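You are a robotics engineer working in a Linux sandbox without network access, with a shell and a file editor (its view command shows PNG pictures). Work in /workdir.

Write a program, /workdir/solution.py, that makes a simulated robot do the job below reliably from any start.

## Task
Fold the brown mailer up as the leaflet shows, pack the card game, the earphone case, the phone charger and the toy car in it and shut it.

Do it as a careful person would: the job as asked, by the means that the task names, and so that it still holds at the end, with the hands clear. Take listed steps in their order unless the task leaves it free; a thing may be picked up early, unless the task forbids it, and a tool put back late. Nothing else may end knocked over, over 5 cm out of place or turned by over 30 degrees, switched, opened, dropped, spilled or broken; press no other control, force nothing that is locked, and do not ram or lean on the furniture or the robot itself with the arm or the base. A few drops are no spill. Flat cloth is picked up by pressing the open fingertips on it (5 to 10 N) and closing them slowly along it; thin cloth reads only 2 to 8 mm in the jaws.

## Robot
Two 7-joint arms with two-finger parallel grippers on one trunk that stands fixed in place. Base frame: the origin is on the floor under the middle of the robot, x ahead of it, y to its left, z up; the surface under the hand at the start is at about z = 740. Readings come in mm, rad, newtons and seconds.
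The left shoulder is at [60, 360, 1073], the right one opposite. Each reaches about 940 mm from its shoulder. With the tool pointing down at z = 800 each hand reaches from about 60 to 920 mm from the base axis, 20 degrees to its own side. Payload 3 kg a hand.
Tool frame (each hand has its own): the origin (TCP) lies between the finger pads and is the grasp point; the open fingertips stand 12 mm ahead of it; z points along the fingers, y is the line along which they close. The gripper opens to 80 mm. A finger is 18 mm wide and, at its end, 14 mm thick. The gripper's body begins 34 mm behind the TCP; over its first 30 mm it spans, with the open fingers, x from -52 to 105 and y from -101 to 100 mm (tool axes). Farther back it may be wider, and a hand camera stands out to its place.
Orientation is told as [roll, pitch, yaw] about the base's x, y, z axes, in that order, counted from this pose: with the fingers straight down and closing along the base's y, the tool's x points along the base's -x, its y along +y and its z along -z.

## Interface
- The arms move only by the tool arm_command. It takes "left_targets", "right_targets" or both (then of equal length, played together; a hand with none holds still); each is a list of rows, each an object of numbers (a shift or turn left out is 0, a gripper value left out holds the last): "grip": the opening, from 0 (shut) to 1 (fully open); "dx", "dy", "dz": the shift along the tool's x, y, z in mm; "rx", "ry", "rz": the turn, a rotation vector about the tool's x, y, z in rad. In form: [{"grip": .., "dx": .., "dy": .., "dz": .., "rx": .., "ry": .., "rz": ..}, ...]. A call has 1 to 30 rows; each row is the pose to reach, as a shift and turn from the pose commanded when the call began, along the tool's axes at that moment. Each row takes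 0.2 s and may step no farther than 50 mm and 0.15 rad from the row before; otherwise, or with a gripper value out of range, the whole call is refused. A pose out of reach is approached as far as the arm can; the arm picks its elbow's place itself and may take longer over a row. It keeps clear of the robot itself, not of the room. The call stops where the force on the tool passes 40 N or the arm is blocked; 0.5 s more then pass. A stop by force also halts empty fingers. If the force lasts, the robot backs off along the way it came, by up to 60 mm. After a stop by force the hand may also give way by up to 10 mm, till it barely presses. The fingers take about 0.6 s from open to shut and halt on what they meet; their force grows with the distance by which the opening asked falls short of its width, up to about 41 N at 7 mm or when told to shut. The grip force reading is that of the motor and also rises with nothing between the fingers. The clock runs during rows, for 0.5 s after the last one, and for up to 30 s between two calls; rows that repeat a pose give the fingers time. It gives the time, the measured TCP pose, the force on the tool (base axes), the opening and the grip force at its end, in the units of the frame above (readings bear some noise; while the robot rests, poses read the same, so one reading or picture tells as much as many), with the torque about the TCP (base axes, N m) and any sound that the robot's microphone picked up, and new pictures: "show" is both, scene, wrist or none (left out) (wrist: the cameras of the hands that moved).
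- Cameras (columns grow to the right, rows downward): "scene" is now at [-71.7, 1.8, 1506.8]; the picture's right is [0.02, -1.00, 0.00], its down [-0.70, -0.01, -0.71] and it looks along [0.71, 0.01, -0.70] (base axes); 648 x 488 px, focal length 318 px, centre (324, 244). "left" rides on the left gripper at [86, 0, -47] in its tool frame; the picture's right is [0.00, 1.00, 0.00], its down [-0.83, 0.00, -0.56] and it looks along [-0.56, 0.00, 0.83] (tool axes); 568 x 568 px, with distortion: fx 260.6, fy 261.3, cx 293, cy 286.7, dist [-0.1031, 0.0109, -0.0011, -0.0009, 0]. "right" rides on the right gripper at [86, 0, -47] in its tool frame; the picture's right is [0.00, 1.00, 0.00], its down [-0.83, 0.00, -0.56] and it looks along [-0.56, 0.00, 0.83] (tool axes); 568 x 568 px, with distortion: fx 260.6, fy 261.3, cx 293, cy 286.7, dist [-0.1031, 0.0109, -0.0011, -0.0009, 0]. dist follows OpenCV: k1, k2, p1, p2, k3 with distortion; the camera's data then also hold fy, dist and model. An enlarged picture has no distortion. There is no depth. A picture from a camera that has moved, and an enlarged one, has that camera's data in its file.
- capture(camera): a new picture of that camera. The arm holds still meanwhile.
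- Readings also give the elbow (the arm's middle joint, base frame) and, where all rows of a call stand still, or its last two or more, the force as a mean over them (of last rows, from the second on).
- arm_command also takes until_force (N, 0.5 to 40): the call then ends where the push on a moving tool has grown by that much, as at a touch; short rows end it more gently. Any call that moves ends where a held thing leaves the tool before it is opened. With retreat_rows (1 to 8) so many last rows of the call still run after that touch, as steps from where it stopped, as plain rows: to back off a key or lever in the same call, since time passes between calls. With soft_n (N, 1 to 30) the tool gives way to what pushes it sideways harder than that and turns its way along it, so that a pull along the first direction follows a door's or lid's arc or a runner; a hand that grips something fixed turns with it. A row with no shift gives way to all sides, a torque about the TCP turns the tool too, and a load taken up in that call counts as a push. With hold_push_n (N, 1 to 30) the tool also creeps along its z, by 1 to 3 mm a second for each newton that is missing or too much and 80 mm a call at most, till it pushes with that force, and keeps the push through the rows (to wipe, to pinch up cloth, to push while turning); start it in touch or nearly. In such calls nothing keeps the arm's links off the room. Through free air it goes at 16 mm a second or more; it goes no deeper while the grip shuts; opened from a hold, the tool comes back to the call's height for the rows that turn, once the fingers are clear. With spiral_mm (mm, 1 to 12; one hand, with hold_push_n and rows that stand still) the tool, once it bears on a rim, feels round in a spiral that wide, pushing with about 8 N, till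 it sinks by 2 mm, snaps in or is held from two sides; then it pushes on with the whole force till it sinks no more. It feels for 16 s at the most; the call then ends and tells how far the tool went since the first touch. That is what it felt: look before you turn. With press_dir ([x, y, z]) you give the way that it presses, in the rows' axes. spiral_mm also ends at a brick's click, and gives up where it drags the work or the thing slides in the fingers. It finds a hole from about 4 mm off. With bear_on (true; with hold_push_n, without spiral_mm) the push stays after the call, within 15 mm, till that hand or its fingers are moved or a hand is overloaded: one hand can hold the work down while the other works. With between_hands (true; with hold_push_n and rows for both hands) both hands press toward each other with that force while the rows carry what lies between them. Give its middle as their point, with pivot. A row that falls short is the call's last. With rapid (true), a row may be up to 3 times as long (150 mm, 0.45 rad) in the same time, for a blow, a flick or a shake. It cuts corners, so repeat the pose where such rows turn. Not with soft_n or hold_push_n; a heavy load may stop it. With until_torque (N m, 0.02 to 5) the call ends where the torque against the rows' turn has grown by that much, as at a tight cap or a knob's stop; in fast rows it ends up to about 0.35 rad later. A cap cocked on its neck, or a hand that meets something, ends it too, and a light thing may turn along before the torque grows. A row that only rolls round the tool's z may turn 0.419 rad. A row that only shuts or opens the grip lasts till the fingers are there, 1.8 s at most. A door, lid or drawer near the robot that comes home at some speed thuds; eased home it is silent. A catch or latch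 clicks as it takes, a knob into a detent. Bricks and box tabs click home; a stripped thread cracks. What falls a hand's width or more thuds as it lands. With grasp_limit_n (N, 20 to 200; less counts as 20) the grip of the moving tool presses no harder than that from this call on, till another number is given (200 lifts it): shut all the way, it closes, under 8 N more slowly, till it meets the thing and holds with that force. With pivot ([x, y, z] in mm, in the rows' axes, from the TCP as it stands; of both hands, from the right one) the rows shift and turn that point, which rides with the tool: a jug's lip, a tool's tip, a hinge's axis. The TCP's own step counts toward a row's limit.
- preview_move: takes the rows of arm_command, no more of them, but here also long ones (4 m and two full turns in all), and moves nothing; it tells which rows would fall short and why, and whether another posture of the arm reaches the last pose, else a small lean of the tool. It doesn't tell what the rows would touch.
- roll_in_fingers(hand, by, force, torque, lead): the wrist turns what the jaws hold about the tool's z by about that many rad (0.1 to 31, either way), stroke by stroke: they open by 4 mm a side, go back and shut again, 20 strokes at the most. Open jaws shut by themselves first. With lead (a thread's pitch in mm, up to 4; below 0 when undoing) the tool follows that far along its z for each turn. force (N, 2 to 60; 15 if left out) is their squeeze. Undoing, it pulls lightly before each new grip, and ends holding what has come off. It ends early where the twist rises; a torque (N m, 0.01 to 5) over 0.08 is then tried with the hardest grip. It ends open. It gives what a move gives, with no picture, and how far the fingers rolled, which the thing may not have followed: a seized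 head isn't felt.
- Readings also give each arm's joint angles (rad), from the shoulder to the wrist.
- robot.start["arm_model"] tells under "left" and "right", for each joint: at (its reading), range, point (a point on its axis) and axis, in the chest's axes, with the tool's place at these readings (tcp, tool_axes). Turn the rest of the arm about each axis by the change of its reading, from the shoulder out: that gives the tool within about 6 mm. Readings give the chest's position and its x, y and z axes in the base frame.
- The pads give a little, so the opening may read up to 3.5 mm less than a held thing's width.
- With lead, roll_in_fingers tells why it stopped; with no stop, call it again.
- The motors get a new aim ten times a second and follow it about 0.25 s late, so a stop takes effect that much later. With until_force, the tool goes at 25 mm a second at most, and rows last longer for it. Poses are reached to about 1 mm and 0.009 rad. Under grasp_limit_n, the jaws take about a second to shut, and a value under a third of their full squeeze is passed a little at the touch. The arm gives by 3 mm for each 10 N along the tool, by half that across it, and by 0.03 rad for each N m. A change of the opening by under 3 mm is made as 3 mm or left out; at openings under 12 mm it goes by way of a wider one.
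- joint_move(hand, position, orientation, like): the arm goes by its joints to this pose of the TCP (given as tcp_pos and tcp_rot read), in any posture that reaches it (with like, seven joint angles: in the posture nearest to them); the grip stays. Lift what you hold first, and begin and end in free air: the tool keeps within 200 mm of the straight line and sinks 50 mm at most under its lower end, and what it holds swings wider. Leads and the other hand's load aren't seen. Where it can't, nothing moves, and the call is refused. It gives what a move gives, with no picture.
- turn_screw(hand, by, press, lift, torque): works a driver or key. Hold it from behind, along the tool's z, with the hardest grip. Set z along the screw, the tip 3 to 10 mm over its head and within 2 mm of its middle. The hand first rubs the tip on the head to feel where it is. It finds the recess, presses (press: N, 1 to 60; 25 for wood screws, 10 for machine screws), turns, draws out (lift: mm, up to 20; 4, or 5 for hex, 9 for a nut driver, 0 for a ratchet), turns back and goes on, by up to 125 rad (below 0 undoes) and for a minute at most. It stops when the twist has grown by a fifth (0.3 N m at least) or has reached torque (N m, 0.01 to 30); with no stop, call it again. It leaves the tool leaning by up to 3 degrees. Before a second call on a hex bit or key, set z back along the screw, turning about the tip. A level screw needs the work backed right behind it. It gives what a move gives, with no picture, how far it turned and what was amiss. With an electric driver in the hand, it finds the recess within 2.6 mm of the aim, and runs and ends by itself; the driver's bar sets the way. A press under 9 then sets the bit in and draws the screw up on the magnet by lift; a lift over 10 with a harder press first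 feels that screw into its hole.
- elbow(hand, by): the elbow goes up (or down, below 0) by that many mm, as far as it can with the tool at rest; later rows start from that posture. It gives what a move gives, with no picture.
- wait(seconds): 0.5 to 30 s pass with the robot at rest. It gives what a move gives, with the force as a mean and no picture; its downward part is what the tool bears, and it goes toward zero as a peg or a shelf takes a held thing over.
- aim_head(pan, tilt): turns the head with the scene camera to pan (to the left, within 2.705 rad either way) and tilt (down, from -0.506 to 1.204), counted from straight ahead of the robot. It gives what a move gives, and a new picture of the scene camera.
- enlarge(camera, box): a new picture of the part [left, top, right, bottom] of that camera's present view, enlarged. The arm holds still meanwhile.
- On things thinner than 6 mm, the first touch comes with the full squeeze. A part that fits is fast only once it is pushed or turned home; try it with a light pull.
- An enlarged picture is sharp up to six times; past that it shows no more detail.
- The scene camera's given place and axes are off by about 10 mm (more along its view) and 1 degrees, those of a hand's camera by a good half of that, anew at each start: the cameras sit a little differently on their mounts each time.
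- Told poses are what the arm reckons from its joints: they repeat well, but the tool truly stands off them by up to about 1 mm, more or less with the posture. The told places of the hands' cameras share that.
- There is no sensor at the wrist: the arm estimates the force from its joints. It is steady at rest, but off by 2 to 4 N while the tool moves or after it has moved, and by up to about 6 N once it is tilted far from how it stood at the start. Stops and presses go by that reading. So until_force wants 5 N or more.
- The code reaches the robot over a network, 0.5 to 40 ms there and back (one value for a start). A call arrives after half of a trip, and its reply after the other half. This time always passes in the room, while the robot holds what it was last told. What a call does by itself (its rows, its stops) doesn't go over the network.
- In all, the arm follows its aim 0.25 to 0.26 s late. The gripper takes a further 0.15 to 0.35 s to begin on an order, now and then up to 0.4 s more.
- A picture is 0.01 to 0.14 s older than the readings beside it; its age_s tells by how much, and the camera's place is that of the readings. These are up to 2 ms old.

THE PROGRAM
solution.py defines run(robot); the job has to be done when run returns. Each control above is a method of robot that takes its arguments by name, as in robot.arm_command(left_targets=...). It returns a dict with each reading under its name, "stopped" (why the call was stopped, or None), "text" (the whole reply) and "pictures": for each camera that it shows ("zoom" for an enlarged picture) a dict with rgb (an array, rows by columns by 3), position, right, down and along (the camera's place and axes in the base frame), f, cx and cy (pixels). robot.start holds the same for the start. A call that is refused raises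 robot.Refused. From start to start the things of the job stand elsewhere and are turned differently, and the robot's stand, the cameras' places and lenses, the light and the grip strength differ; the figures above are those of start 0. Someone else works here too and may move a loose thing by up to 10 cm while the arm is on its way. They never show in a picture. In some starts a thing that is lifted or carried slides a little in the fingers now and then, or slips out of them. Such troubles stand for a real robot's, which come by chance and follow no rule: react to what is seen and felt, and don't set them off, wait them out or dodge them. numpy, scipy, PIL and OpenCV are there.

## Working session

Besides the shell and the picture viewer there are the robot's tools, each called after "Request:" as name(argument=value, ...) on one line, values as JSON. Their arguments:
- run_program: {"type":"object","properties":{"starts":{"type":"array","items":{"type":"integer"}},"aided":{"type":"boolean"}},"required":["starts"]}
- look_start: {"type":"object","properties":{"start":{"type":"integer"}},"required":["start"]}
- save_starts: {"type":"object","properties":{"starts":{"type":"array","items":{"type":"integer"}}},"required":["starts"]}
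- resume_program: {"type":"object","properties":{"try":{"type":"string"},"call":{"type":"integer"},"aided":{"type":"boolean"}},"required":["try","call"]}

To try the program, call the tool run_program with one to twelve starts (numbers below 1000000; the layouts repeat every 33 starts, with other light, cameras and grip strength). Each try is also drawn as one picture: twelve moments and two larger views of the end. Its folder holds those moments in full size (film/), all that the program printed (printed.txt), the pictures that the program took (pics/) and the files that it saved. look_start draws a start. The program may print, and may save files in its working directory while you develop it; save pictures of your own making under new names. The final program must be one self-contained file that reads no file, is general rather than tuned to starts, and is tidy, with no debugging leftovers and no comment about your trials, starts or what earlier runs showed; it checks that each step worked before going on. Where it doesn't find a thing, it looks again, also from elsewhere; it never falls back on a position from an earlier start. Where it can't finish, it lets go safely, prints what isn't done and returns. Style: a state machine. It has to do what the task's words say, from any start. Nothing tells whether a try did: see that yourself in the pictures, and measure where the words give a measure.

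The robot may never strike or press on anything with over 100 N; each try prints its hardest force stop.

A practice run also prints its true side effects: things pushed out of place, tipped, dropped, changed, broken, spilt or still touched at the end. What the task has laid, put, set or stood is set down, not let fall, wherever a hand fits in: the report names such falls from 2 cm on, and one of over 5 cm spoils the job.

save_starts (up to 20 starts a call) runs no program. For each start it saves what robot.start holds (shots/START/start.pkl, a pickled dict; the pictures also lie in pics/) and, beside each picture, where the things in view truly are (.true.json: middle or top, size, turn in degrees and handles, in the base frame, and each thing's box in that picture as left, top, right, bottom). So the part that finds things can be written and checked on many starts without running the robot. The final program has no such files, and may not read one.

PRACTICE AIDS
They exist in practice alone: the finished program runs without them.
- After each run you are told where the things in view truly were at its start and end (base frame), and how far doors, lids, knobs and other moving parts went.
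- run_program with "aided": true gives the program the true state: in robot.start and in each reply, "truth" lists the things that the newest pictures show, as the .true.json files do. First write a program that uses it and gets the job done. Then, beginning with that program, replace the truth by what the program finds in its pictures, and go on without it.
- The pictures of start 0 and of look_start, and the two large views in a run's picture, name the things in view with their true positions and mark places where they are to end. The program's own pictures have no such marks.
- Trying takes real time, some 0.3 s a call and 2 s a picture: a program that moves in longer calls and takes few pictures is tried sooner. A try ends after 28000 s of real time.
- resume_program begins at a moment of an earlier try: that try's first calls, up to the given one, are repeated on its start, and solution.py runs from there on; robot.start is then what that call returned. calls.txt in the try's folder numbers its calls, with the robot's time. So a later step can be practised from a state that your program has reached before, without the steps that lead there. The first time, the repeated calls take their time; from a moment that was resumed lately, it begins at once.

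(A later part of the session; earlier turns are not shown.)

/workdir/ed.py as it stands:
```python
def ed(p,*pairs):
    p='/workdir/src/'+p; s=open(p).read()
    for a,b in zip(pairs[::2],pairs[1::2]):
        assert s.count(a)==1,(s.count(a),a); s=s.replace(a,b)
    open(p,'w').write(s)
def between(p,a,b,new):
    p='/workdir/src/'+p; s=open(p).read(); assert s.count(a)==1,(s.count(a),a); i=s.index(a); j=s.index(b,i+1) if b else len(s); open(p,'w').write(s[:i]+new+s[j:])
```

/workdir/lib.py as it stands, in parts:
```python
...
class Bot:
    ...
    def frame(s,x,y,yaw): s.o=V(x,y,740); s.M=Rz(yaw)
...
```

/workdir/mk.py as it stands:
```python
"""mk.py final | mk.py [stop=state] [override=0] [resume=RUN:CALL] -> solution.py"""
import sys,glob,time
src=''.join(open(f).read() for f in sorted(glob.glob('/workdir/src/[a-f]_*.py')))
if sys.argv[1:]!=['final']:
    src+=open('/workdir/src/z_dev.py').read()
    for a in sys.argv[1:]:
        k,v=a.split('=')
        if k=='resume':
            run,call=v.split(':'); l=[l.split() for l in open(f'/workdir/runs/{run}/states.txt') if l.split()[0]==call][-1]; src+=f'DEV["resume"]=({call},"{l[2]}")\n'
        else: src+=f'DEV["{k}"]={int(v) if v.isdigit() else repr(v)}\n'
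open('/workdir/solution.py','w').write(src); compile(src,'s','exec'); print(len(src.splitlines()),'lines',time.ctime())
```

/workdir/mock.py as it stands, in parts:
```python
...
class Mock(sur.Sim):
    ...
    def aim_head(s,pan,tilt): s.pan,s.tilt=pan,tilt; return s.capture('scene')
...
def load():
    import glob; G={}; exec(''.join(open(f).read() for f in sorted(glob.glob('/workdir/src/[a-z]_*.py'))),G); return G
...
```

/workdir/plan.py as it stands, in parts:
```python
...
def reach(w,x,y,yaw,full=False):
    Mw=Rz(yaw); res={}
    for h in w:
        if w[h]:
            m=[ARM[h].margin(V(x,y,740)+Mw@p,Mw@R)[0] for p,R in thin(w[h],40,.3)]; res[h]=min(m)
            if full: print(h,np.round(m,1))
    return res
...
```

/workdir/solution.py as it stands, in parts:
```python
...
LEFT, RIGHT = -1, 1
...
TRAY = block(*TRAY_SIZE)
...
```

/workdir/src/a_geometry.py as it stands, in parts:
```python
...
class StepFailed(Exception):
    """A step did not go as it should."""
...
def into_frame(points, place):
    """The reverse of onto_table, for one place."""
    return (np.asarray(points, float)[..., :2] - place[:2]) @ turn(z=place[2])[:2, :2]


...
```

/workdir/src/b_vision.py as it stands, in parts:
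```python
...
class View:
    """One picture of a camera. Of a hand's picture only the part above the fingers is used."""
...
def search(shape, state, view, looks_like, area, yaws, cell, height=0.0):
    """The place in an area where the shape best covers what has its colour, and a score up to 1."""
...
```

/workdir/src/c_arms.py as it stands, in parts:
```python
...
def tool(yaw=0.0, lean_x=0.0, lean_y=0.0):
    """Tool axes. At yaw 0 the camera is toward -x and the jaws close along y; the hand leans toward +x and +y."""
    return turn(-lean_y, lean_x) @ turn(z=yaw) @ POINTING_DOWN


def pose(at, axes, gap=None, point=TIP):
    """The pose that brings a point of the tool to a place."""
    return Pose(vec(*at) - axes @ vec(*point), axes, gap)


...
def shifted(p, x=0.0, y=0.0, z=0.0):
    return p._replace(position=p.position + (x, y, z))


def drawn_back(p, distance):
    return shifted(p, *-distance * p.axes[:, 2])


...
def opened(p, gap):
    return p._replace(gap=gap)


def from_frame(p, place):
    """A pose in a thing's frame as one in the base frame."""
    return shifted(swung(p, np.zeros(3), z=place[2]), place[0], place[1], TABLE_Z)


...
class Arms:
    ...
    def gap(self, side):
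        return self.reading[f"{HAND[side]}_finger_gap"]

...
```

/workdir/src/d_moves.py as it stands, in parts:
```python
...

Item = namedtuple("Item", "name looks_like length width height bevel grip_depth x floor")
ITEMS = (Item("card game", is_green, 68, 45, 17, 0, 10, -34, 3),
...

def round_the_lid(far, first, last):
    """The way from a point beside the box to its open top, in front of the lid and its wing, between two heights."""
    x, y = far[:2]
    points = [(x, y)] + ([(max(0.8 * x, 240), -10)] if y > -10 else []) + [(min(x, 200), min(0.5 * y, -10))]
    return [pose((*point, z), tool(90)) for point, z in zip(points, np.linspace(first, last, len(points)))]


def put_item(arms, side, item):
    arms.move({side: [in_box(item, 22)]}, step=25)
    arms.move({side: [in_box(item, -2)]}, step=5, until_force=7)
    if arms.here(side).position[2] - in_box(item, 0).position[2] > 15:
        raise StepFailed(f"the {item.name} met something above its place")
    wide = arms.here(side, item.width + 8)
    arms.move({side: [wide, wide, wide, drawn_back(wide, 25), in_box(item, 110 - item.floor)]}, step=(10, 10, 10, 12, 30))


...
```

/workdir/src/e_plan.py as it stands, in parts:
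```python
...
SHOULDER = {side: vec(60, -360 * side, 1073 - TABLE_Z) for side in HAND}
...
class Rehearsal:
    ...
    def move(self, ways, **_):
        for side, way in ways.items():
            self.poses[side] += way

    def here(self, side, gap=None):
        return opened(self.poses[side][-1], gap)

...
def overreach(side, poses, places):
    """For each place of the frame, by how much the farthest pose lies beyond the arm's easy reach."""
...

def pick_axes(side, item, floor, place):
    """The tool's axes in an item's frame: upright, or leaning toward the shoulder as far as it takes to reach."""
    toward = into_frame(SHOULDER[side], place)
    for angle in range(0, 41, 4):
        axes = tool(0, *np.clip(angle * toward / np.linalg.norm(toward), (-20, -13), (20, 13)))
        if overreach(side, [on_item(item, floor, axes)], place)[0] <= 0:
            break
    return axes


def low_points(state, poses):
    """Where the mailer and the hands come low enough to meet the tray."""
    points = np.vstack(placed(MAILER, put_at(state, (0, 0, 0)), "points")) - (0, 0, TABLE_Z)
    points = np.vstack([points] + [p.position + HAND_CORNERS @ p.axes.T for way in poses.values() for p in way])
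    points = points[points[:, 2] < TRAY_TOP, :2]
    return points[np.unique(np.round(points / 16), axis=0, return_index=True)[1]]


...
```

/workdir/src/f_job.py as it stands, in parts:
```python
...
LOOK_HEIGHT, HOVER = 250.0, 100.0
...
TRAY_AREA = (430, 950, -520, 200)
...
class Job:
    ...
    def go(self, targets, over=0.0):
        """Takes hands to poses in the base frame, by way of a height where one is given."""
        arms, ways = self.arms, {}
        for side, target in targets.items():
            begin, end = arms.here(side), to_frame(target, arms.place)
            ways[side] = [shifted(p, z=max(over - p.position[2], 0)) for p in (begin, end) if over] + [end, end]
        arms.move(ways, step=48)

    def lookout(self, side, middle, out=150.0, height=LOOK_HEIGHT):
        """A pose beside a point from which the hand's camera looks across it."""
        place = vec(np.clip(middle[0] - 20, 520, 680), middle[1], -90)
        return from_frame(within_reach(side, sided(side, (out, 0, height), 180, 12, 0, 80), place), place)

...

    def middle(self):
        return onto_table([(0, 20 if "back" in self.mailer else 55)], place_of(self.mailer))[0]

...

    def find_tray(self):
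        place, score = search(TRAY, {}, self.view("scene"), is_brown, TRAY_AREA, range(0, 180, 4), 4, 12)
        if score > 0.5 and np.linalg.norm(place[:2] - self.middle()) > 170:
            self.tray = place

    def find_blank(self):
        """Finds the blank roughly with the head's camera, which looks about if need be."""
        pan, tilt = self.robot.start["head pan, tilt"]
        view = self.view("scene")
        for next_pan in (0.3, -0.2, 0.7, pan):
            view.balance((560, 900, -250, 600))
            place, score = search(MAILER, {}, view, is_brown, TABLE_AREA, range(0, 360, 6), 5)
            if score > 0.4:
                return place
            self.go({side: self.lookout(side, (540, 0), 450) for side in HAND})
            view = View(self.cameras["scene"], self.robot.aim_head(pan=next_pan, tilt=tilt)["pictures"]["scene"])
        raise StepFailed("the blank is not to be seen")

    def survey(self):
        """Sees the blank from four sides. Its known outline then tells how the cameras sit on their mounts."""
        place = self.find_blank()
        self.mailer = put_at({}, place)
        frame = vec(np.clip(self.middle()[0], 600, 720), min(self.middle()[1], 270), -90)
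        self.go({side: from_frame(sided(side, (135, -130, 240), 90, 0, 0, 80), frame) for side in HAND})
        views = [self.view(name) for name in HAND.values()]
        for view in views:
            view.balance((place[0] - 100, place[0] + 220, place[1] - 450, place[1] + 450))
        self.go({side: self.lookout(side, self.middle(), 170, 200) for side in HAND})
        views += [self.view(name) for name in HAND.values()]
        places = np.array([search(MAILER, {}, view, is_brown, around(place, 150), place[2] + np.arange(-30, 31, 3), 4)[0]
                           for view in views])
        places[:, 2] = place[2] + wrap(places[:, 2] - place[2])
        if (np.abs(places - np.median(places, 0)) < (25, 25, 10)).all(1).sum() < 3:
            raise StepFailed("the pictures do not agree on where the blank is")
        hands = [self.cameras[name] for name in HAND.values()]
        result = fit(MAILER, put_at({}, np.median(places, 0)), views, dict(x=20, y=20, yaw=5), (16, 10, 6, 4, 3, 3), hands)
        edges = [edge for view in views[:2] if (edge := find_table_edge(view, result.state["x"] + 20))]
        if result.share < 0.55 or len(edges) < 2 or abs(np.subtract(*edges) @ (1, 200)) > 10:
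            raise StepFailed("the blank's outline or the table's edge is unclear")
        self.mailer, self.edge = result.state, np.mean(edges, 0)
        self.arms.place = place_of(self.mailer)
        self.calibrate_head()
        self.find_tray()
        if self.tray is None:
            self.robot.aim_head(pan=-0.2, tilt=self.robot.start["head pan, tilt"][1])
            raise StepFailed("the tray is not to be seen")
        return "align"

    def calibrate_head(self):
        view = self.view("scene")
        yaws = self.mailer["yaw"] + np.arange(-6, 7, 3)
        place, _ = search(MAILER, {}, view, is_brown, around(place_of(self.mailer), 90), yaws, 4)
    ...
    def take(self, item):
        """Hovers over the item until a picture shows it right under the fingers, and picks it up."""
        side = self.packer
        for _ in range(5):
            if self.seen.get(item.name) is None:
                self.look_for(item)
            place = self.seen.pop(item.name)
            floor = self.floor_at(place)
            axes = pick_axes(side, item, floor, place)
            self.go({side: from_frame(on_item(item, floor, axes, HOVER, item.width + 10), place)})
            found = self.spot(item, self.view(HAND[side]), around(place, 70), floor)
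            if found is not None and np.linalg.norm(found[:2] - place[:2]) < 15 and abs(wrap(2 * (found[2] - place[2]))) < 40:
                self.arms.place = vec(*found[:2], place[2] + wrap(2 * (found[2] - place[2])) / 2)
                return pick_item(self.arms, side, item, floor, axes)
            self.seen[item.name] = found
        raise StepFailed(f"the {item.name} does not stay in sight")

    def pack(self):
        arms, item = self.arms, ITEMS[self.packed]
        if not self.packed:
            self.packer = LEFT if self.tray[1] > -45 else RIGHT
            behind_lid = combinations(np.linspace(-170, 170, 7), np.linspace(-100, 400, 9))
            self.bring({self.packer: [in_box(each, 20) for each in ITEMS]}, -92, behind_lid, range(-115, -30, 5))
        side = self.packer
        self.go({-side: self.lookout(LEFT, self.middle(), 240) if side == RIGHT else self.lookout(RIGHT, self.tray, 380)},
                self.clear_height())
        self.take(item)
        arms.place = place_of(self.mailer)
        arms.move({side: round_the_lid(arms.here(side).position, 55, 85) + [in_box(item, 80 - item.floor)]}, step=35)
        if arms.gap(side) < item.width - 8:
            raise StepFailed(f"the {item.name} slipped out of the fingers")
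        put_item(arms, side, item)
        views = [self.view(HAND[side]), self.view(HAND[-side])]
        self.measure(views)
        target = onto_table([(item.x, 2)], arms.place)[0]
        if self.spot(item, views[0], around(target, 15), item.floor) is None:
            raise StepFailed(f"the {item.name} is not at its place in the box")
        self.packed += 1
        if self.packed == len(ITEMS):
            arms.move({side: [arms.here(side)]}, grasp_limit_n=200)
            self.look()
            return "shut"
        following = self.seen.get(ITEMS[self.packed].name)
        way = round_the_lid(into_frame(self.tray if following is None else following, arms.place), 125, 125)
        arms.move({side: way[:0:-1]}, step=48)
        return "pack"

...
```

```bash
cd /workdir && python - <<'E'
from ed import *
between('d_moves.py','Item = namedtuple','def round_the_lid(','''Item = namedtuple("Item", "name looks_like length width height bevel grip_depth x floor lean", defaults=[(0, 0)])
ITEMS = (Item("card game", is_green, 68, 45, 17, 0, 10, -34, 3),
         Item("earphone case", blackness, 58, 44, 20, 4.5, 12, 33, 3),
         Item("toy car", is_red, 70, 30, 19, 4, 15, -34, 20),
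         Item("phone charger", whiteness, 46, 36, 20, 2.5, 15, 33, 23))


def on_item(item, floor, above=0.0, slack=10):
    """Jaws astride the item, in its own frame."""
    return drawn_back(pose((0, 0, floor + item.height - item.grip_depth), tool(0, *item.lean), item.width + slack), above)


def pick_item(arms, side, item, floor):
    grip = on_item(item, floor)
    arms.move({side: [on_item(item, floor, item.grip_depth + 12)]}, step=30)
    if arms.move({side: [grip]}, step=8, until_force=9):
        if arms.here(side).position[2] - grip.position[2] > item.grip_depth - 2:
            raise StepFailed(f"a finger came down on the {item.name} or its neighbour")
        arms.move({side: [arms.here(side, item.width + 2)] * 2})
        arms.move({side: [opened(grip, None)]}, step=8, until_force=9)
    arms.move({side: [arms.here(side, 0)]}, grasp_limit_n=25)
    if abs(arms.gap(side) - item.width) > 7:
        raise StepFailed(f"the fingers did not close on the {item.name}")
    arms.move({side: [shifted(arms.here(side), z=z) for z in (15, 35)]}, step=(8, 20))


def in_box(item, above):
    """The held item over its place. For the lower layer the hand leans so that it clears the side wall."""
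    lean = -6 * np.sign(item.x) if item.floor < 10 else 0
    return pose((item.x, 2, item.floor + item.height / 2 + above), tool(90, lean, item.lean[0]), None,
                (0, 0, 12 - item.grip_depth + item.height / 2))


''')
ed('d_moves.py','def round_the_lid(far, first, last):','def round_the_lid(far, first, last, lean=0.0):','pose((*point, z), tool(90)) for point','pose((*point, z), tool(90, 0, lean)) for point','in_box(item, 22)]}','in_box(item, 16)]}')
between('e_plan.py','def pick_axes(','def low_points(','''def reached_for(side, item, floor, place):
    """The item with the lean at which it is taken: none, or toward the shoulder as far as it takes to reach."""
    toward = into_frame(SHOULDER[side], place)
    for angle in range(0, 41, 4):
        item = item._replace(lean=np.clip(angle * toward / np.linalg.norm(toward), (-20, -13), (20, 13)))
        if overreach(side, [on_item(item, floor)], place)[0] <= 0:
            break
    return item


''')
ed('f_job.py','''            axes = pick_axes(side, item, floor, place)
            self.go({side: from_frame(on_item(item, floor, axes, HOVER, item.width + 10), place)})''','''            item = reached_for(side, item, floor, place)
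            self.go({side: from_frame(on_item(item, floor, HOVER), place)})''',
'''                return pick_item(self.arms, side, item, floor, axes)
''','''                pick_item(self.arms, side, item, floor)
                return item
''','        self.take(item)\n','        item = self.take(item)\n',
'''        arms.move({side: round_the_lid(arms.here(side).position, 55, 85) + [in_box(item, 80 - item.floor)]}, step=35)''',
'''        way = round_the_lid(arms.here(side).position, 55, 78, item.lean[0])
        arms.move({side: way + [in_box(item, 72 - item.floor)]}, step=35)''',
'''        self.find_tray()
        edge = ''','''        edge = ''')
between('f_job.py','    def find_tray(','    def find_blank(','''    def find_tray(self, view):
        """Finds the tray with the head's camera, which then turns to the right if need be."""
        for out in (380, 450):
            place, score = search(TRAY, {}, view, is_brown, TRAY_AREA, range(0, 180, 4), 4, 12)
            if score > 0.5 and np.linalg.norm(place[:2] - self.middle()) > 250:
                return place
            self.go({RIGHT: self.lookout(RIGHT, (540, -150), out)})
            view = self.head_view(-0.2)
        raise StepFailed("the tray is not to be seen")

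''')
ed('f_job.py','''        self.calibrate_head()
        self.find_tray()
        if self.tray is None:
            self.robot.aim_head(pan=-0.2, tilt=self.robot.start["head pan, tilt"][1])
            raise StepFailed("the tray is not to be seen")
        return "align"

    def calibrate_head(self):
        view = self.view("scene")
''','''        view = self.view("scene")
        self.calibrate_head(view)
        self.tray = self.find_tray(view)
        return "align"

    def calibrate_head(self, view):
''','''        pan, tilt = self.robot.start["head pan, tilt"]
        view = self.view("scene")
        for next_pan in (0.3, -0.2, 0.7, pan):''','''        view = self.view("scene")
        for next_pan in (0.3, -0.2, 0.7, 0.1):''',
'''view = View(self.cameras["scene"], self.robot.aim_head(pan=next_pan, tilt=tilt)["pictures"]["scene"])''','view = self.head_view(next_pan)',
'''    def middle(self):''','''    def head_view(self, pan):
        return View(self.cameras["scene"], self.robot.aim_head(pan=pan, tilt=0.8)["pictures"]["scene"])

    def middle(self):''')
E
python - <<'E'
import pickle,numpy as np
for L in pickle.load(open('/workdir/lay.pkl','rb')):
    m=L['m']; w=np.radians(m[2]); print(int(np.linalg.norm(L['tray'][:2]-m[:2]-55*np.array([-np.sin(w),np.cos(w)]))),end=' ')
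E
(time timeout 500 python mock.py 9 > o1.txt 2>&1 & time timeout 500 python mock.py 7 > o2.txt 2>&1; wait); for f in o1 o2; do grep -v "spot\|look\|fold_\|roll_\|touch" $f.txt | cut -c1-130; echo ======; done
```

```text
522 355 394 431 413 331 347 373 368 397 321 515 338 358 424 438 346 452 402 404 The mailer is folded, packed and shut.
SURVEY  #0 t0
ALIGN  #8 t6 edge [478.   0.] tray [746. -96.  80.]
FRONT  #23 t25
BACK  #32 t43
LEFT_SIDE  #44 t78
    station [570. 120. -95.] tray [746. -96.  80.]
    OVERRIDE
      TXT 66 ['heard: click, click']
RIGHT_SIDE  #73 t139
    station [550. 250. -95.] tray [746. -96.  80.]
      TXT 95 ['heard: click, click']
PACK  #102 t194
    station [560. 210. -90.] tray [746. -96.  80.]
PACK 1 #129 t229
PACK 2 #144 t247
PACK 3 #159 t265
SHUT 4 #178 t286
    station [570. 100. -90.] tray [746. -96.  80.]

IK []
======
Trouble with folding the right side: a hand was stopped: stopped: force
Trouble with packing the four things: a finger came down on the card game or its neighbour
Trouble with shutting the lid: a hand was stopped: the left hand fell short
The left hand could not draw back: a hand was stopped: the left hand fell short
Trouble with shutting the lid: a hand was stopped: the right hand fell short
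Trouble with shutting the lid: a hand was stopped: the left hand fell short
The left hand could not draw back: a hand was stopped: the left hand fell short
Trouble with shutting the lid: a hand was stopped: stopped: force
Not done: shutting the lid
SURVEY  #0 t0
ALIGN  #8 t6 edge [527.   -0.3] tray [790.  28.  76.]
      TXT 11 ['stopped: force']
FRONT  #39 t43
BACK  #48 t62
LEFT_SIDE  #60 t96
    station [ 597.8  110.  -100. ] tray [790.  28.  76.]
      TXT 64 ['stopped: force']
    OVERRIDE
      TXT 92 ['heard: click, click']
RIGHT_SIDE  #99 t171
    station [ 597.8   60.  -100. ] tray [790.  28.  76.]
      TXT 115 ['stopped: force']
    FAILED StepFailed: a hand was stopped: stopped: force
    failed #116 t205 g2/2 front=89 back=84 lid=-18 Lfrea=90 Lbaea=90 Lwa=90 Lto=90 Linwa=90 Rfrea=85 Rbaea=91 Rwi=3 x=595 y=61 yaw
RIGHT_SIDE  #122 t213
    station [ 597.8   60.  -100. ] tray [790.  28.  76.]
      TXT 144 ['heard: click, click']
PACK  #151 t268
    station [587.8 330.  -90. ] tray [790.  28.  76.]
    FAILED StepFailed: a finger came down on the card game or its neighbour
    failed #169 t293 g55/80 front=85 back=85 lid=-27 Lfrea=90 Lbaea=89 Lwa=90 Lto=90 Linwa=90 Rfrea=89 Rbaea=90 Rwa=90 Rto=90 Rinw
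PACK  #175 t300
    station [588.5 328.9 -92.3] tray [790.  28.  76.]
PACK 1 #192 t324
PACK 2 #207 t341
PACK 3 #222 t360
SHUT 4 #241 t381
    station [587.8 100.  -90. ] tray [790.  28.  76.]
      TXT 245 ['stopped: force']
    OVERRIDE
    FAILED StepFailed: a hand was stopped: the left hand fell short
    failed #272 t433 g8/6 front=85 back=85 lid=-15 Lfrea=90 Lbaea=89 Lwa=90 Lto=90 Linwa=90 Lwi=180 Rfrea=89 Rbaea=90 Rwa=90 Rto=9
    OVERRIDE
SHUT 4 #278 t440
    station [587.8 100.  -90. ] tray [790.  28.  76.]
    FAILED StepFailed: a hand was stopped: the right hand fell short
    failed #281 t443 g80/16 front=85 back=87 lid=-23 Lfrea=90 Lbaea=89 Lwa=90 Lto=90 Linwa=90 Lwi=100 Rfrea=89 Rbaea=90 Rwa=90 Rto
SHUT 4 #287 t448
    station [587.8 100.  -90. ] tray [790.  28.  76.]
    FAILED StepFailed: a hand was stopped: the left hand fell short
    failed #307 t482 g13/49 front=85 back=85 lid=-18 Lfrea=89 Lbaea=89 Lwa=90 Lto=90 Linwa=90 Lwi=167 Rfrea=89 Rbaea=90 Rwa=90 Rto
SHUT 4 #313 t490
    station [587.8 100.  -90. ] tray [790.  28.  76.]
      TXT 353 ['stopped: force']
    FAILED StepFailed: a hand was stopped: stopped: force
    failed #354 t567 g70/64 front=85 back=91 lid=72 tuck=98 Lfrea=90 Lbaea=89 Lwa=90 Lto=90 Linwa=90 Lwi=105 Rfrea=90 Rbaea=90 Rwa

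IK ['l t366 [824, -26, 761] -0.9']
======
real	2m6.773s
user	2m5.500s
sys	0m0.211s

real	3m47.386s
user	5m51.581s
sys	0m0.620s
```

```bash
cd /workdir && python mk.py
```

```text
1442 lines Sun Jan  3 10:17:23 2027
```

Request:
run_program(starts=[1,2,6,7,9,16], aided=true)

```text
start 1: the program ran to its end; ended at 154 s after 86 calls; force stops 4, the hardest at 130 N; side effects: none; picture: runs/038_start1/film.png
truly, at the start (base frame, mm): brown mailer middle [601.0, 210.0, 741.0], turned -100.0 degrees; card game middle [588.0, -143.0, 753.0], turned 113.0 degrees; brown mailer inside top [605.0, 210.0, 743.0], turned -100.0 degrees; earphone case middle [627.0, -212.0, 755.0], turned -156.0 degrees; phone charger middle [714.0, -170.0, 755.0], turned -162.0 degrees; toy car middle [678.0, -95.0, 754.0], turned -146.0 degrees; lost property tray middle [653.0, -154.0, 748.0], turned 118.0 degrees; brown mailer front wall middle [517.0, 225.0, 741.0], turned to 0.0 degrees (shut 90.0, open 0.0); brown mailer right front ear middle [498.0, 112.0, 741.0], turned to -0.0 degrees (shut 90.0, open 0.0); brown mailer right outer wall middle [579.0, 90.0, 741.0], turned to -0.0 degrees (shut 90.0, open 0.0); brown mailer right wall top middle [573.0, 58.0, 741.0], turned to 0.0 degrees (shut 90.0, open 0.0); brown mailer left front ear middle [538.0, 338.0, 741.0], turned to -0.0 degrees (shut 90.0, open 0.0); brown mailer back wall middle [685.0, 195.0, 741.0], turned to -0.0 degrees (shut 90.0, open 0.0); brown mailer right inner wall middle [568.0, 26.0, 741.0], turned to 0.0 degrees (shut 90.0, open 0.0); brown mailer left outer wall middle [622.0, 331.0, 741.0], turned to -0.0 degrees (shut 90.0, open 0.0); brown mailer right back ear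 middle [663.0, 82.0, 741.0], turned to 0.0 degrees (shut 90.0, open 0.0)
truly, at the end (base frame, mm): brown mailer middle [503.0, 9.0, 741.0], turned 9.0 degrees; card game middle [588.0, -143.0, 753.0], turned 113.0 degrees; brown mailer inside top [502.0, 13.0, 743.0], turned 9.0 degrees; earphone case middle [627.0, -212.0, 755.0], turned -156.0 degrees; phone charger middle [714.0, -170.0, 755.0], turned -162.0 degrees; toy car middle [678.0, -95.0, 754.0], turned -146.0 degrees; brown mailer front wall middle [512.0, -51.0, 770.0], turned to 82.3 degrees (shut 90.0, open 0.0); brown mailer right front ear middle [625.0, -34.0, 769.0], turned to -0.7 degrees (shut 90.0, open 0.0); brown mailer left lid wing middle [386.0, 89.0, 847.0], turned to 0.9 degrees (shut 90.0, open 0.0); brown mailer right outer wall middle [624.0, 27.0, 742.0], turned to 0.0 degrees (shut 90.0, open 0.0); brown mailer back wall middle [493.0, 72.0, 770.0], turned to 75.7 degrees (shut 90.0, open 0.0); brown mailer lid middle [489.0, 105.0, 846.0], turned to -14.0 degrees (shut 90.0, open 0.0); brown mailer left back ear middle [380.0, 55.0, 768.0], turned to -2.3 degrees (shut 90.0, open 0.0); brown mailer right back ear middle [607.0, 89.0, 768.0], turned to -2.3 degrees (shut 90.0, open 0.0); brown mailer right wall top middle [656.0, 32.0, 742.0], turned to 0.0 degrees (shut 90.0, open 0.0); brown mailer right lid wing middle [591.0, 120.0, 847.0], turned to 0.1 degrees (shut 90.0, open 0.0)
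truly, parts that move: brown mailer front wall turns from 90 (shut) to 0 (open) degrees: 0 at the start, 0 to 141.7 on the way, 82.3 at the end; brown mailer right front ear turns from 90 (shut) to 0 (open) degrees: -0 at the start, -14.4 to -0 on the way, -0.7 at the end; brown mailer right outer wall turns from 90 (shut) to 0 (open) degrees: -0 at the start, -0 to -0 on the way, 0 at the end; brown mailer right wall top turns from 90 (shut) to 0 (open) degrees: 0 at the start, 0 to 0.1 on the way, 0 at the end; brown mailer left front ear turns from 90 (shut) to 0 (open) degrees: -0 at the start, -14.4 to -0 on the way, -0.7 at the end; brown mailer back wall turns from 90 (shut) to 0 (open) degrees: -0 at the start, -0 to 140.3 on the way, 75.7 at the end; brown mailer right inner wall turns from 90 (shut) to 0 (open) degrees: 0 at the start, 0 to 0 on the way, -0 at the end; brown mailer left outer wall turns from 90 (shut) to 0 (open) degrees: -0 at the start, -1 to -0 on the way, -1 at the end
Trouble with folding the back wall: a hand was stopped: stopped in row 4 (left hand): the force on the tool passed its limit at 45 N (the readings are from after the stop); the commanded pose is now the measured one
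Trouble with folding the back wall: a hand was stopped: stopped in row 4 (left hand): the force on the tool passed its limit at 44 N (the readings are from after the stop); the commanded pose is now the measured one
Trouble with folding the back wall: a hand was stopped: stopped in row 19 (left hand): the force on the tool passed its limit at 65 N (the readings are from after the stop); the commanded pose is now the measured one
Trouble with folding the back wall: a hand was stopped: stopped in row 19 (left hand): the force on the tool passed its limit at 130 N (the readings are from after the stop); the commanded pose is now the measured one
Not done: folding the back wall, folding the left side, folding the right side, packing the four things, shutting the lid

start 2: the program ran to its end; ended at 131 s after 72 calls; force stops 4, the hardest at 96 N; side effects: none; picture: runs/038_start2/film.png
truly, at the start (base frame, mm): brown mailer middle [654.0, 127.0, 741.0], turned -40.0 degrees; card game middle [646.0, -159.0, 753.0], turned 40.0 degrees; brown mailer inside top [657.0, 130.0, 743.0], turned -40.0 degrees; earphone case middle [591.0, -218.0, 755.0], turned 131.0 degrees; phone charger middle [657.0, -288.0, 755.0], turned 125.0 degrees; toy car middle [718.0, -231.0, 754.0], turned 141.0 degrees; brown mailer left outer wall middle [560.0, 206.0, 741.0], turned to -0.0 degrees (shut 90.0, open 0.0); brown mailer left wall top middle [536.0, 227.0, 741.0], turned to 0.0 degrees (shut 90.0, open 0.0); brown mailer left back ear middle [620.0, 265.0, 741.0], turned to 0.0 degrees (shut 90.0, open 0.0); brown mailer left inner wall middle [511.0, 247.0, 741.0], turned to 0.0 degrees (shut 90.0, open 0.0); brown mailer left front ear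 middle [512.0, 137.0, 741.0], turned to -0.0 degrees (shut 90.0, open 0.0); brown mailer back wall middle [709.0, 192.0, 741.0], turned to -0.0 degrees (shut 90.0, open 0.0); brown mailer front wall middle [599.0, 62.0, 741.0], turned to 0.0 degrees (shut 90.0, open 0.0); brown mailer left lid wing middle [685.0, 324.0, 741.0], turned to 0.0 degrees (shut 90.0, open 0.0); brown mailer lid middle [763.0, 256.0, 741.0], turned to -0.0 degrees (shut 90.0, open 0.0); brown mailer right outer wall middle [748.0, 48.0, 741.0], turned to -0.0 degrees (shut 90.0, open 0.0)
truly, at the end (base frame, mm): brown mailer middle [510.0, 0.0, 741.0], turned 9.0 degrees; card game middle [646.0, -159.0, 753.0], turned 40.0 degrees; brown mailer inside top [510.0, 4.0, 743.0], turned 9.0 degrees; earphone case middle [591.0, -218.0, 755.0], turned 131.0 degrees; phone charger middle [657.0, -288.0, 755.0], turned 125.0 degrees; toy car middle [718.0, -231.0, 754.0], turned 141.0 degrees; brown mailer front wall middle [520.0, -59.0, 770.0], turned to 82.2 degrees (shut 90.0, open 0.0); brown mailer right front ear middle [634.0, -41.0, 769.0], turned to -0.7 degrees (shut 90.0, open 0.0); brown mailer left lid wing middle [392.0, 81.0, 846.0], turned to 0.9 degrees (shut 90.0, open 0.0); brown mailer right outer wall middle [631.0, 20.0, 742.0], turned to 0.0 degrees (shut 90.0, open 0.0); brown mailer back wall middle [500.0, 63.0, 770.0], turned to 76.2 degrees (shut 90.0, open 0.0); brown mailer left back ear middle [387.0, 46.0, 768.0], turned to -5.0 degrees (shut 90.0, open 0.0); brown mailer lid middle [494.0, 97.0, 845.0], turned to -17.0 degrees (shut 90.0, open 0.0); brown mailer right back ear middle [613.0, 83.0, 768.0], turned to -5.0 degrees (shut 90.0, open 0.0); brown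 mailer right wall top middle [663.0, 26.0, 742.0], turned to -0.0 degrees (shut 90.0, open 0.0); brown mailer tuck flap middle [488.0, 138.0, 914.0], turned to -0.2 degrees (shut 90.0, open 0.0)
truly, parts that move: brown mailer left outer wall turns from 90 (shut) to 0 (open) degrees: -0 at the start, -1 to -0 on the way, -1 at the end; brown mailer left wall top turns from 90 (shut) to 0 (open) degrees: 0 at the start, 0 to 0 on the way, -0 at the end; brown mailer left back ear turns from 90 (shut) to 0 (open) degrees: 0 at the start, -11.2 to 0.1 on the way, -5 at the end; brown mailer left inner wall turns from 90 (shut) to 0 (open) degrees: 0 at the start, 0 to 0 on the way, -0 at the end; brown mailer left front ear turns from 90 (shut) to 0 (open) degrees: -0 at the start, -14.3 to -0 on the way, -0.7 at the end; brown mailer back wall turns from 90 (shut) to 0 (open) degrees: -0 at the start, -0 to 140.9 on the way, 76.2 at the end; brown mailer front wall turns from 90 (shut) to 0 (open) degrees: 0 at the start, 0 to 141.7 on the way, 82.2 at the end; brown mailer left lid wing turns from 90 (shut) to 0 (open) degrees: 0 at the start, 0 to 0.9 on the way, 0.9 at the end
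Trouble with folding the back wall: a hand was stopped: stopped in row 4 (left hand): the force on the tool passed its limit at 48 N (the readings are from after the stop); the commanded pose is now the measured one
Trouble with folding the back wall: a hand was stopped: stopped in row 4 (left hand): the force on the tool passed its limit at 43 N (the readings are from after the stop); the commanded pose is now the measured one
Trouble with folding the back wall: a hand was stopped: stopped in row 19 (left hand): the force on the tool passed its limit at 96 N (the readings are from after the stop); the commanded pose is now the measured one
Trouble with folding the back wall: a hand was stopped: stopped in row 19 (left hand): the force on the tool passed its limit at 58 N (the readings are from after the stop); the commanded pose is now the measured one
Not done: folding the back wall, folding the left side, folding the right side, packing the four things, shutting the lid

start 6: the program ran to its end; ended at 400 s after 236 calls; force stops 0; side effects: none; picture: runs/038_start6/film.png
truly, at the start (base frame, mm): brown mailer middle [687.0, 45.0, 741.0], turned 35.0 degrees; card game middle [777.0, -242.0, 753.0], turned -46.0 degrees; brown mailer inside top [685.0, 48.0, 743.0], turned 35.0 degrees; earphone case middle [715.0, -190.0, 755.0], turned 45.0 degrees; phone charger middle [649.0, -260.0, 755.0], turned 39.0 degrees; toy car middle [709.0, -318.0, 754.0], turned 55.0 degrees; brown mailer lid middle [590.0, 184.0, 741.0], turned to -0.0 degrees (shut 90.0, open 0.0); brown mailer back wall middle [638.0, 115.0, 741.0], turned to -0.0 degrees (shut 90.0, open 0.0); brown mailer left lid wing middle [505.0, 126.0, 741.0], turned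 to 0.0 degrees (shut 90.0, open 0.0); brown mailer left back ear middle [545.0, 48.0, 741.0], turned to 0.0 degrees (shut 90.0, open 0.0); brown mailer right lid wing middle [674.0, 244.0, 741.0], turned to 0.0 degrees (shut 90.0, open 0.0); brown mailer tuck flap middle [544.0, 250.0, 741.0], turned to -0.0 degrees (shut 90.0, open 0.0); brown mailer right back ear middle [733.0, 180.0, 741.0], turned to 0.0 degrees (shut 90.0, open 0.0); brown mailer left outer wall middle [586.0, -25.0, 741.0], turned to -0.0 degrees (shut 90.0, open 0.0); brown mailer right outer wall middle [787.0, 115.0, 741.0], turned to -0.0 degrees (shut 90.0, open 0.0); brown mailer left wall top middle [560.0, -44.0, 741.0], turned to 0.0 degrees (shut 90.0, open 0.0)
truly, at the end (base frame, mm): brown mailer middle [560.0, 159.0, 741.0], turned -85.0 degrees; card game middle [558.0, 195.0, 751.0], turned -86.0 degrees; brown mailer inside top [564.0, 160.0, 743.0], turned -85.0 degrees; earphone case middle [566.0, 127.0, 753.0], turned 5.0 degrees; phone charger middle [569.0, 128.0, 773.0], turned 7.0 degrees; toy car middle [562.0, 195.0, 769.0], turned 4.0 degrees; brown mailer right lid wing middle [637.0, 62.0, 854.0], turned to -0.3 degrees (shut 90.0, open 0.0); brown mailer left lid wing middle [620.0, 268.0, 854.0], turned to -0.8 degrees (shut 90.0, open 0.0); brown mailer tuck flap middle [646.0, 166.0, 931.0], turned to -1.1 degrees (shut 90.0, open 0.0); brown mailer right wall top middle [567.0, 70.0, 800.0], turned to 87.0 degrees (shut 90.0, open 0.0); brown mailer right outer wall middle [567.0, 66.0, 771.0], turned to 89.5 degrees (shut 90.0, open 0.0); brown mailer right back ear middle [599.0, 72.0, 769.0], turned to 89.5 degrees (shut 90.0, open 0.0); brown mailer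 lid middle [628.0, 165.0, 853.0], turned to -12.3 degrees (shut 90.0, open 0.0); brown mailer right inner wall middle [567.0, 73.0, 771.0], turned to 92.3 degrees (shut 90.0, open 0.0); brown mailer left wall top middle [552.0, 249.0, 800.0], turned to 84.0 degrees (shut 90.0, open 0.0); brown mailer right front ear middle [536.0, 67.0, 769.0], turned to 89.5 degrees (shut 90.0, open 0.0)
truly, parts that move: brown mailer lid turns from 90 (shut) to 0 (open) degrees: -0 at the start, -22.1 to 37.5 on the way, -12.3 at the end; brown mailer back wall turns from 90 (shut) to 0 (open) degrees: -0 at the start, -0 to 154.8 on the way, 89.8 at the end; brown mailer left lid wing turns from 90 (shut) to 0 (open) degrees: 0 at the start, -0.8 to 1.3 on the way, -0.8 at the end; brown mailer left back ear turns from 90 (shut) to 0 (open) degrees: 0 at the start, -53.6 to 172 on the way, 89.5 at the end; brown mailer right lid wing turns from 90 (shut) to 0 (open) degrees: 0 at the start, -1 to 1.2 on the way, -0.3 at the end; brown mailer tuck flap turns from 90 (shut) to 0 (open) degrees: -0 at the start, -1.2 to -0 on the way, -1.1 at the end; brown mailer right back ear turns from 90 (shut) to 0 (open) degrees: 0 at the start, -53.6 to 172 on the way, 89.5 at the end; brown mailer left outer wall turns from 90 (shut) to 0 (open) degrees: -0 at the start, -1.8 to 90 on the way, 89.5 at the end
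Trouble with packing the four things: the toy car slipped out of the fingers
Trouble with packing the four things: the phone charger slipped out of the fingers
Trouble with packing the four things: the phone charger is not at its place in the box
Trouble with packing the four things: the phone charger is not to be seen
Trouble with packing the four things: the phone charger is not to be seen
Not done: packing the four things, shutting the lid

start 7: the program ran to its end; ended at 471 s after 258 calls; force stops 0; side effects: none; picture: runs/038_start7/film.png
truly, at the start (base frame, mm): brown mailer middle [697.0, 344.0, 741.0], turned -26.0 degrees; card game middle [753.0, 79.0, 753.0], turned 71.0 degrees; brown mailer inside top [698.0, 347.0, 743.0], turned -26.0 degrees; earphone case middle [735.0, 1.0, 755.0], turned 162.0 degrees; phone charger middle [827.0, -27.0, 755.0], turned 156.0 degrees; toy car middle [852.0, 53.0, 754.0], turned 172.0 degrees; brown mailer left front ear middle [556.0, 319.0, 741.0], turned to -0.0 degrees (shut 90.0, open 0.0); brown mailer left wall top middle [558.0, 412.0, 741.0], turned to -0.0 degrees (shut 90.0, open 0.0); brown mailer left inner wall middle [529.0, 426.0, 741.0], turned to -0.0 degrees (shut 90.0, open 0.0); brown mailer left outer wall middle [587.0, 398.0, 741.0], turned to -0.0 degrees (shut 90.0, open 0.0); brown mailer front wall middle [659.0, 267.0, 741.0], turned to 0.0 degrees (shut 90.0, open 0.0); brown mailer left back ear middle [631.0, 470.0, 741.0], turned to 0.0 degrees (shut 90.0, open 0.0); brown mailer back wall middle [735.0, 421.0, 741.0], turned to -0.0 degrees (shut 90.0, open 0.0); brown mailer right front ear middle [763.0, 218.0, 741.0], turned to -0.0 degrees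 (shut 90.0, open 0.0); lost property tray middle [793.0, 27.0, 748.0], turned 76.0 degrees; brown mailer left lid wing middle [679.0, 542.0, 741.0], turned to 0.0 degrees (shut 90.0, open 0.0)
truly, at the end (base frame, mm): brown mailer middle [589.0, 97.0, 741.0], turned -90.0 degrees; brown mailer right wall top middle [589.0, 7.0, 800.0], turned to 86.4 degrees (shut 90.0, open 0.0); brown mailer left wall top middle [589.0, 187.0, 800.0], turned to 82.6 degrees (shut 90.0, open 0.0); brown mailer right lid wing middle [590.0, 19.0, 776.0], turned to 101.2 degrees (shut 90.0, open 0.0); brown mailer left lid wing middle [590.0, 174.0, 776.0], turned to 103.2 degrees (shut 90.0, open 0.0); brown mailer right outer wall middle [589.0, 4.0, 771.0], turned to 89.5 degrees (shut 90.0, open 0.0); brown mailer left outer wall middle [589.0, 191.0, 771.0], turned to 89.6 degrees (shut 90.0, open 0.0); brown mailer right inner wall middle [589.0, 11.0, 771.0], turned to 92.9 degrees (shut 90.0, open 0.0); brown mailer left inner wall middle [589.0, 184.0, 772.0], turned to 96.6 degrees (shut 90.0, open 0.0); brown mailer lid middle [590.0, 97.0, 797.0], turned to 91.4 degrees (shut 90.0, open 0.0); brown mailer back wall middle [645.0, 97.0, 771.0], turned to 91.0 degrees (shut 90.0, open 0.0); brown mailer front wall middle [532.0, 97.0, 770.0], turned to 89.3 degrees (shut 90.0, open 0.0); brown mailer tuck flap middle [535.0, 97.0, 769.0], turned to 88.1 degrees (shut 90.0, open 0.0); lost property tray middle [794.0, 23.0, 748.0], turned 75.0 degrees
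truly, parts that move: brown mailer left front ear turns from 90 (shut) to 0 (open) degrees: -0 at the start, -9 to 172 on the way, 89.5 at the end; brown mailer left wall top turns from 90 (shut) to 0 (open) degrees: -0 at the start, -0.1 to 85 on the way, 82.6 at the end; brown mailer left inner wall turns from 90 (shut) to 0 (open) degrees: -0 at the start, -0 to 111.2 on the way, 96.6 at the end; brown mailer left outer wall turns from 90 (shut) to 0 (open) degrees: -0 at the start, -1.9 to 90.2 on the way, 89.6 at the end; brown mailer front wall turns from 90 (shut) to 0 (open) degrees: 0 at the start, 0 to 139.1 on the way, 89.3 at the end; brown mailer left back ear turns from 90 (shut) to 0 (open) degrees: 0 at the start, -38.4 to 172 on the way, 89.5 at the end; brown mailer back wall turns from 90 (shut) to 0 (open) degrees: -0 at the start, -0 to 150.7 on the way, 91 at the end; brown mailer right front ear turns from 90 (shut) to 0 (open) degrees: -0 at the start, -9 to 172 on the way, 89.5 at the end
Trouble with finding the mailer: the pictures do not agree on where the blank is
Trouble with shutting the lid: the lid does not stay shut
The mailer is folded, packed and shut.

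start 9: the program ran to its end; ended at 112 s after 76 calls; force stops 1, the hardest at 40 N; side effects: none; picture: runs/038_start9/film.png
truly, at the start (base frame, mm): brown mailer middle [640.0, 240.0, 741.0], turned -19.0 degrees; card game middle [703.0, -47.0, 753.0], turned 76.0 degrees; brown mailer inside top [641.0, 243.0, 743.0], turned -19.0 degrees; earphone case middle [691.0, -126.0, 755.0], turned 167.0 degrees; phone charger middle [786.0, -146.0, 755.0], turned 161.0 degrees; toy car middle [803.0, -64.0, 754.0], turned 177.0 degrees; brown mailer left outer wall middle [524.0, 279.0, 741.0], turned to -0.0 degrees (shut 90.0, open 0.0); brown mailer left back ear middle [559.0, 356.0, 741.0], turned to 0.0 degrees (shut 90.0, open 0.0); brown mailer left wall top middle [493.0, 290.0, 741.0], turned to -0.0 degrees (shut 90.0, open 0.0); brown mailer left inner wall middle [463.0, 300.0, 741.0], turned to -0.0 degrees (shut 90.0, open 0.0); brown mailer left front ear middle [504.0, 197.0, 741.0], turned to -0.0 degrees (shut 90.0, open 0.0); brown mailer left lid wing middle [597.0, 434.0, 741.0], turned to 0.0 degrees (shut 90.0, open 0.0); brown mailer back wall middle [668.0, 321.0, 741.0], turned to -0.0 degrees (shut 90.0, open 0.0); lost property tray middle [747.0, -95.0, 748.0], turned 81.0 degrees; brown mailer front wall middle [612.0, 159.0, 741.0], turned to 0.0 degrees (shut 90.0, open 0.0); brown mailer lid middle [695.0, 400.0, 741.0], turned to -0.0 degrees (shut 90.0, open 0.0)
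truly, at the end (base frame, mm): brown mailer middle [631.0, 286.0, 742.0], turned -53.0 degrees; card game middle [703.0, -47.0, 753.0], turned 76.0 degrees; brown mailer inside top [634.0, 289.0, 743.0], turned -53.0 degrees; earphone case middle [691.0, -126.0, 755.0], turned 167.0 degrees; phone charger middle [786.0, -146.0, 755.0], turned 161.0 degrees; toy car middle [803.0, -64.0, 754.0], turned 177.0 degrees; brown mailer right front ear middle [636.0, 146.0, 755.0], turned to 0.0 degrees (shut 90.0, open 0.0); brown mailer front wall middle [566.0, 237.0, 756.0], turned to 30.1 degrees (shut 90.0, open 0.0); brown mailer left back ear middle [630.0, 429.0, 742.0], turned to 0.0 degrees (shut 90.0, open 0.0); brown mailer left wall top middle [538.0, 410.0, 742.0], turned to -0.0 degrees (shut 90.0, open 0.0); brown mailer left inner wall middle [519.0, 436.0, 742.0], turned to -0.0 degrees (shut 90.0, open 0.0); brown mailer left outer wall middle [558.0, 384.0, 742.0], turned to 0.0 degrees (shut 90.0, open 0.0); brown mailer right outer wall middle [705.0, 188.0, 742.0], turned to 0.0 degrees (shut 90.0, open 0.0); brown mailer right wall top middle [724.0, 162.0, 742.0], turned to -0.0 degrees (shut 90.0, open 0.0); brown mailer left lid wing middle [706.0, 471.0, 742.0], turned to 0.1 degrees (shut 90.0, open 0.0); brown mailer left front ear middle [498.0, 330.0, 755.0], turned to 0.0 degrees (shut 90.0, open 0.0)
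truly, parts that move: brown mailer left outer wall turns from 90 (shut) to 0 (open) degrees: -0 at the start, -0.7 to -0 on the way, 0 at the end; brown mailer left back ear turns from 90 (shut) to 0 (open) degrees: 0 at the start, 0 to 0 on the way, 0 at the end; brown mailer left wall top turns from 90 (shut) to 0 (open) degrees: -0 at the start, -0 to -0 on the way, -0 at the end; brown mailer left inner wall turns from 90 (shut) to 0 (open) degrees: -0 at the start, -0 to -0 on the way, -0 at the end; brown mailer left front ear turns from 90 (shut) to 0 (open) degrees: -0 at the start, -0 to -0 on the way, 0 at the end; brown mailer left lid wing turns from 90 (shut) to 0 (open) degrees: 0 at the start, 0 to 0.1 on the way, 0.1 at the end; brown mailer back wall turns from 90 (shut) to 0 (open) degrees: -0 at the start, -0 to 3.1 on the way, -0 at the end; brown mailer front wall turns from 90 (shut) to 0 (open) degrees: 0 at the start, 0 to 46.2 on the way, 30.1 at the end
Trouble with folding the front wall: a hand was stopped: stopped in row 9 (left hand): the force on the tool passed its limit at 40 N (the readings are from after the stop); the commanded pose is now the measured one
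Trouble with folding the front wall: the front wall does not stay up
Trouble with folding the front wall: the front wall does not stay up
Trouble with folding the front wall: the front wall does not stay up
Not done: folding the front wall, folding the back wall, folding the left side, folding the right side, packing the four things, shutting the lid

start 16: the program ran to its end; ended at 35 s after 29 calls; force stops 0; side effects: none; picture: runs/038_start16/film.png
truly, at the start (base frame, mm): brown mailer middle [562.0, 345.0, 741.0], turned -93.0 degrees; card game middle [669.0, 58.0, 753.0], turned 14.0 degrees; brown mailer inside top [566.0, 345.0, 743.0], turned -93.0 degrees; earphone case middle [594.0, 30.0, 755.0], turned 105.0 degrees; phone charger middle [621.0, -62.0, 755.0], turned 99.0 degrees; toy car middle [701.0, -39.0, 754.0], turned 115.0 degrees; brown mailer front wall middle [477.0, 350.0, 741.0], turned to 0.0 degrees (shut 90.0, open 0.0); brown mailer left front ear middle [485.0, 464.0, 741.0], turned to -0.0 degrees (shut 90.0, open 0.0); brown mailer left outer wall middle [569.0, 467.0, 741.0], turned to -0.0 degrees (shut 90.0, open 0.0); lost property tray middle [648.0, -4.0, 748.0], turned 19.0 degrees; brown mailer left wall top middle [571.0, 499.0, 741.0], turned to 0.0 degrees (shut 90.0, open 0.0); brown mailer right front ear middle [471.0, 235.0, 741.0], turned to -0.0 degrees (shut 90.0, open 0.0); brown mailer left inner wall middle [573.0, 531.0, 741.0], turned to 0.0 degrees (shut 90.0, open 0.0); brown mailer back wall middle [648.0, 340.0, 741.0], turned to -0.0 degrees (shut 90.0, open 0.0); brown mailer right outer wall middle [555.0, 223.0, 741.0], turned to -0.0 degrees (shut 90.0, open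 0.0); brown mailer right inner wall middle [551.0, 159.0, 741.0], turned to 0.0 degrees (shut 90.0, open 0.0)
truly, at the end (base frame, mm): brown mailer middle [509.0, 249.0, 742.0], turned -36.0 degrees; card game middle [686.0, 29.0, 753.0], turned 9.0 degrees; brown mailer inside top [511.0, 252.0, 743.0], turned -36.0 degrees; earphone case middle [609.0, 7.0, 755.0], turned 100.0 degrees; phone charger middle [629.0, -87.0, 755.0], turned 94.0 degrees; toy car middle [711.0, -70.0, 754.0], turned 110.0 degrees; brown mailer left back ear middle [465.0, 384.0, 742.0], turned to 0.0 degrees (shut 90.0, open 0.0); brown mailer back wall middle [559.0, 318.0, 742.0], turned to 0.0 degrees (shut 90.0, open 0.0); brown mailer left outer wall middle [410.0, 320.0, 742.0], turned to 0.0 degrees (shut 90.0, open 0.0); brown mailer left lid wing middle [525.0, 447.0, 742.0], turned to 0.0 degrees (shut 90.0, open 0.0); brown mailer left wall top middle [384.0, 339.0, 742.0], turned to -0.0 degrees (shut 90.0, open 0.0); brown mailer lid middle [608.0, 386.0, 742.0], turned to 0.0 degrees (shut 90.0, open 0.0); brown mailer left inner wall middle [358.0, 358.0, 741.0], turned to -0.0 degrees (shut 90.0, open 0.0); brown mailer left front ear middle [367.0, 248.0, 742.0], turned to -0.0 degrees (shut 90.0, open 0.0); brown mailer right front ear middle [553.0, 113.0, 742.0], turned to 0.0 degrees (shut 90.0, open 0.0); brown mailer front wall middle [459.0, 180.0, 742.0], turned to 0.1 degrees (shut 90.0, open 0.0)
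truly, parts that move: brown mailer front wall turns from 90 (shut) to 0 (open) degrees: 0 at the start, 0 to 0.1 on the way, 0.1 at the end; brown mailer left front ear turns from 90 (shut) to 0 (open) degrees: -0 at the start, -0 to -0 on the way, -0 at the end; brown mailer left outer wall turns from 90 (shut) to 0 (open) degrees: -0 at the start, -0 to -0 on the way, 0 at the end; brown mailer left wall top turns from 90 (shut) to 0 (open) degrees: 0 at the start, 0 to 0 on the way, -0 at the end; brown mailer right front ear turns from 90 (shut) to 0 (open) degrees: -0 at the start, -0 to -0 on the way, 0 at the end; brown mailer left inner wall turns from 90 (shut) to 0 (open) degrees: 0 at the start, 0 to 0 on the way, -0 at the end; brown mailer back wall turns from 90 (shut) to 0 (open) degrees: -0 at the start, -0 to -0 on the way, 0 at the end; brown mailer right outer wall turns from 90 (shut) to 0 (open) degrees: -0 at the start, -0 to -0 on the way, -0 at the end
Trouble with laying the blank at the table's edge: a hand was stopped: the left hand fell short
The left hand could not draw back: a hand was stopped: the left hand fell short
Trouble with laying the blank at the table's edge: a hand was stopped: the left hand fell short
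The left hand could not draw back: a hand was stopped: the left hand fell short
Trouble with laying the blank at the table's edge: a hand was stopped: the left hand fell short
The left hand could not draw back: a hand was stopped: the left hand fell short
Trouble with laying the blank at the table's edge: a hand was stopped: the left hand fell short
The left hand could not draw back: a hand was stopped: the left hand fell short
Not done: laying the blank at the table's edge, folding the front wall, folding the back wall, folding the left side, folding the right side, packing the four things, shutting the lid
```

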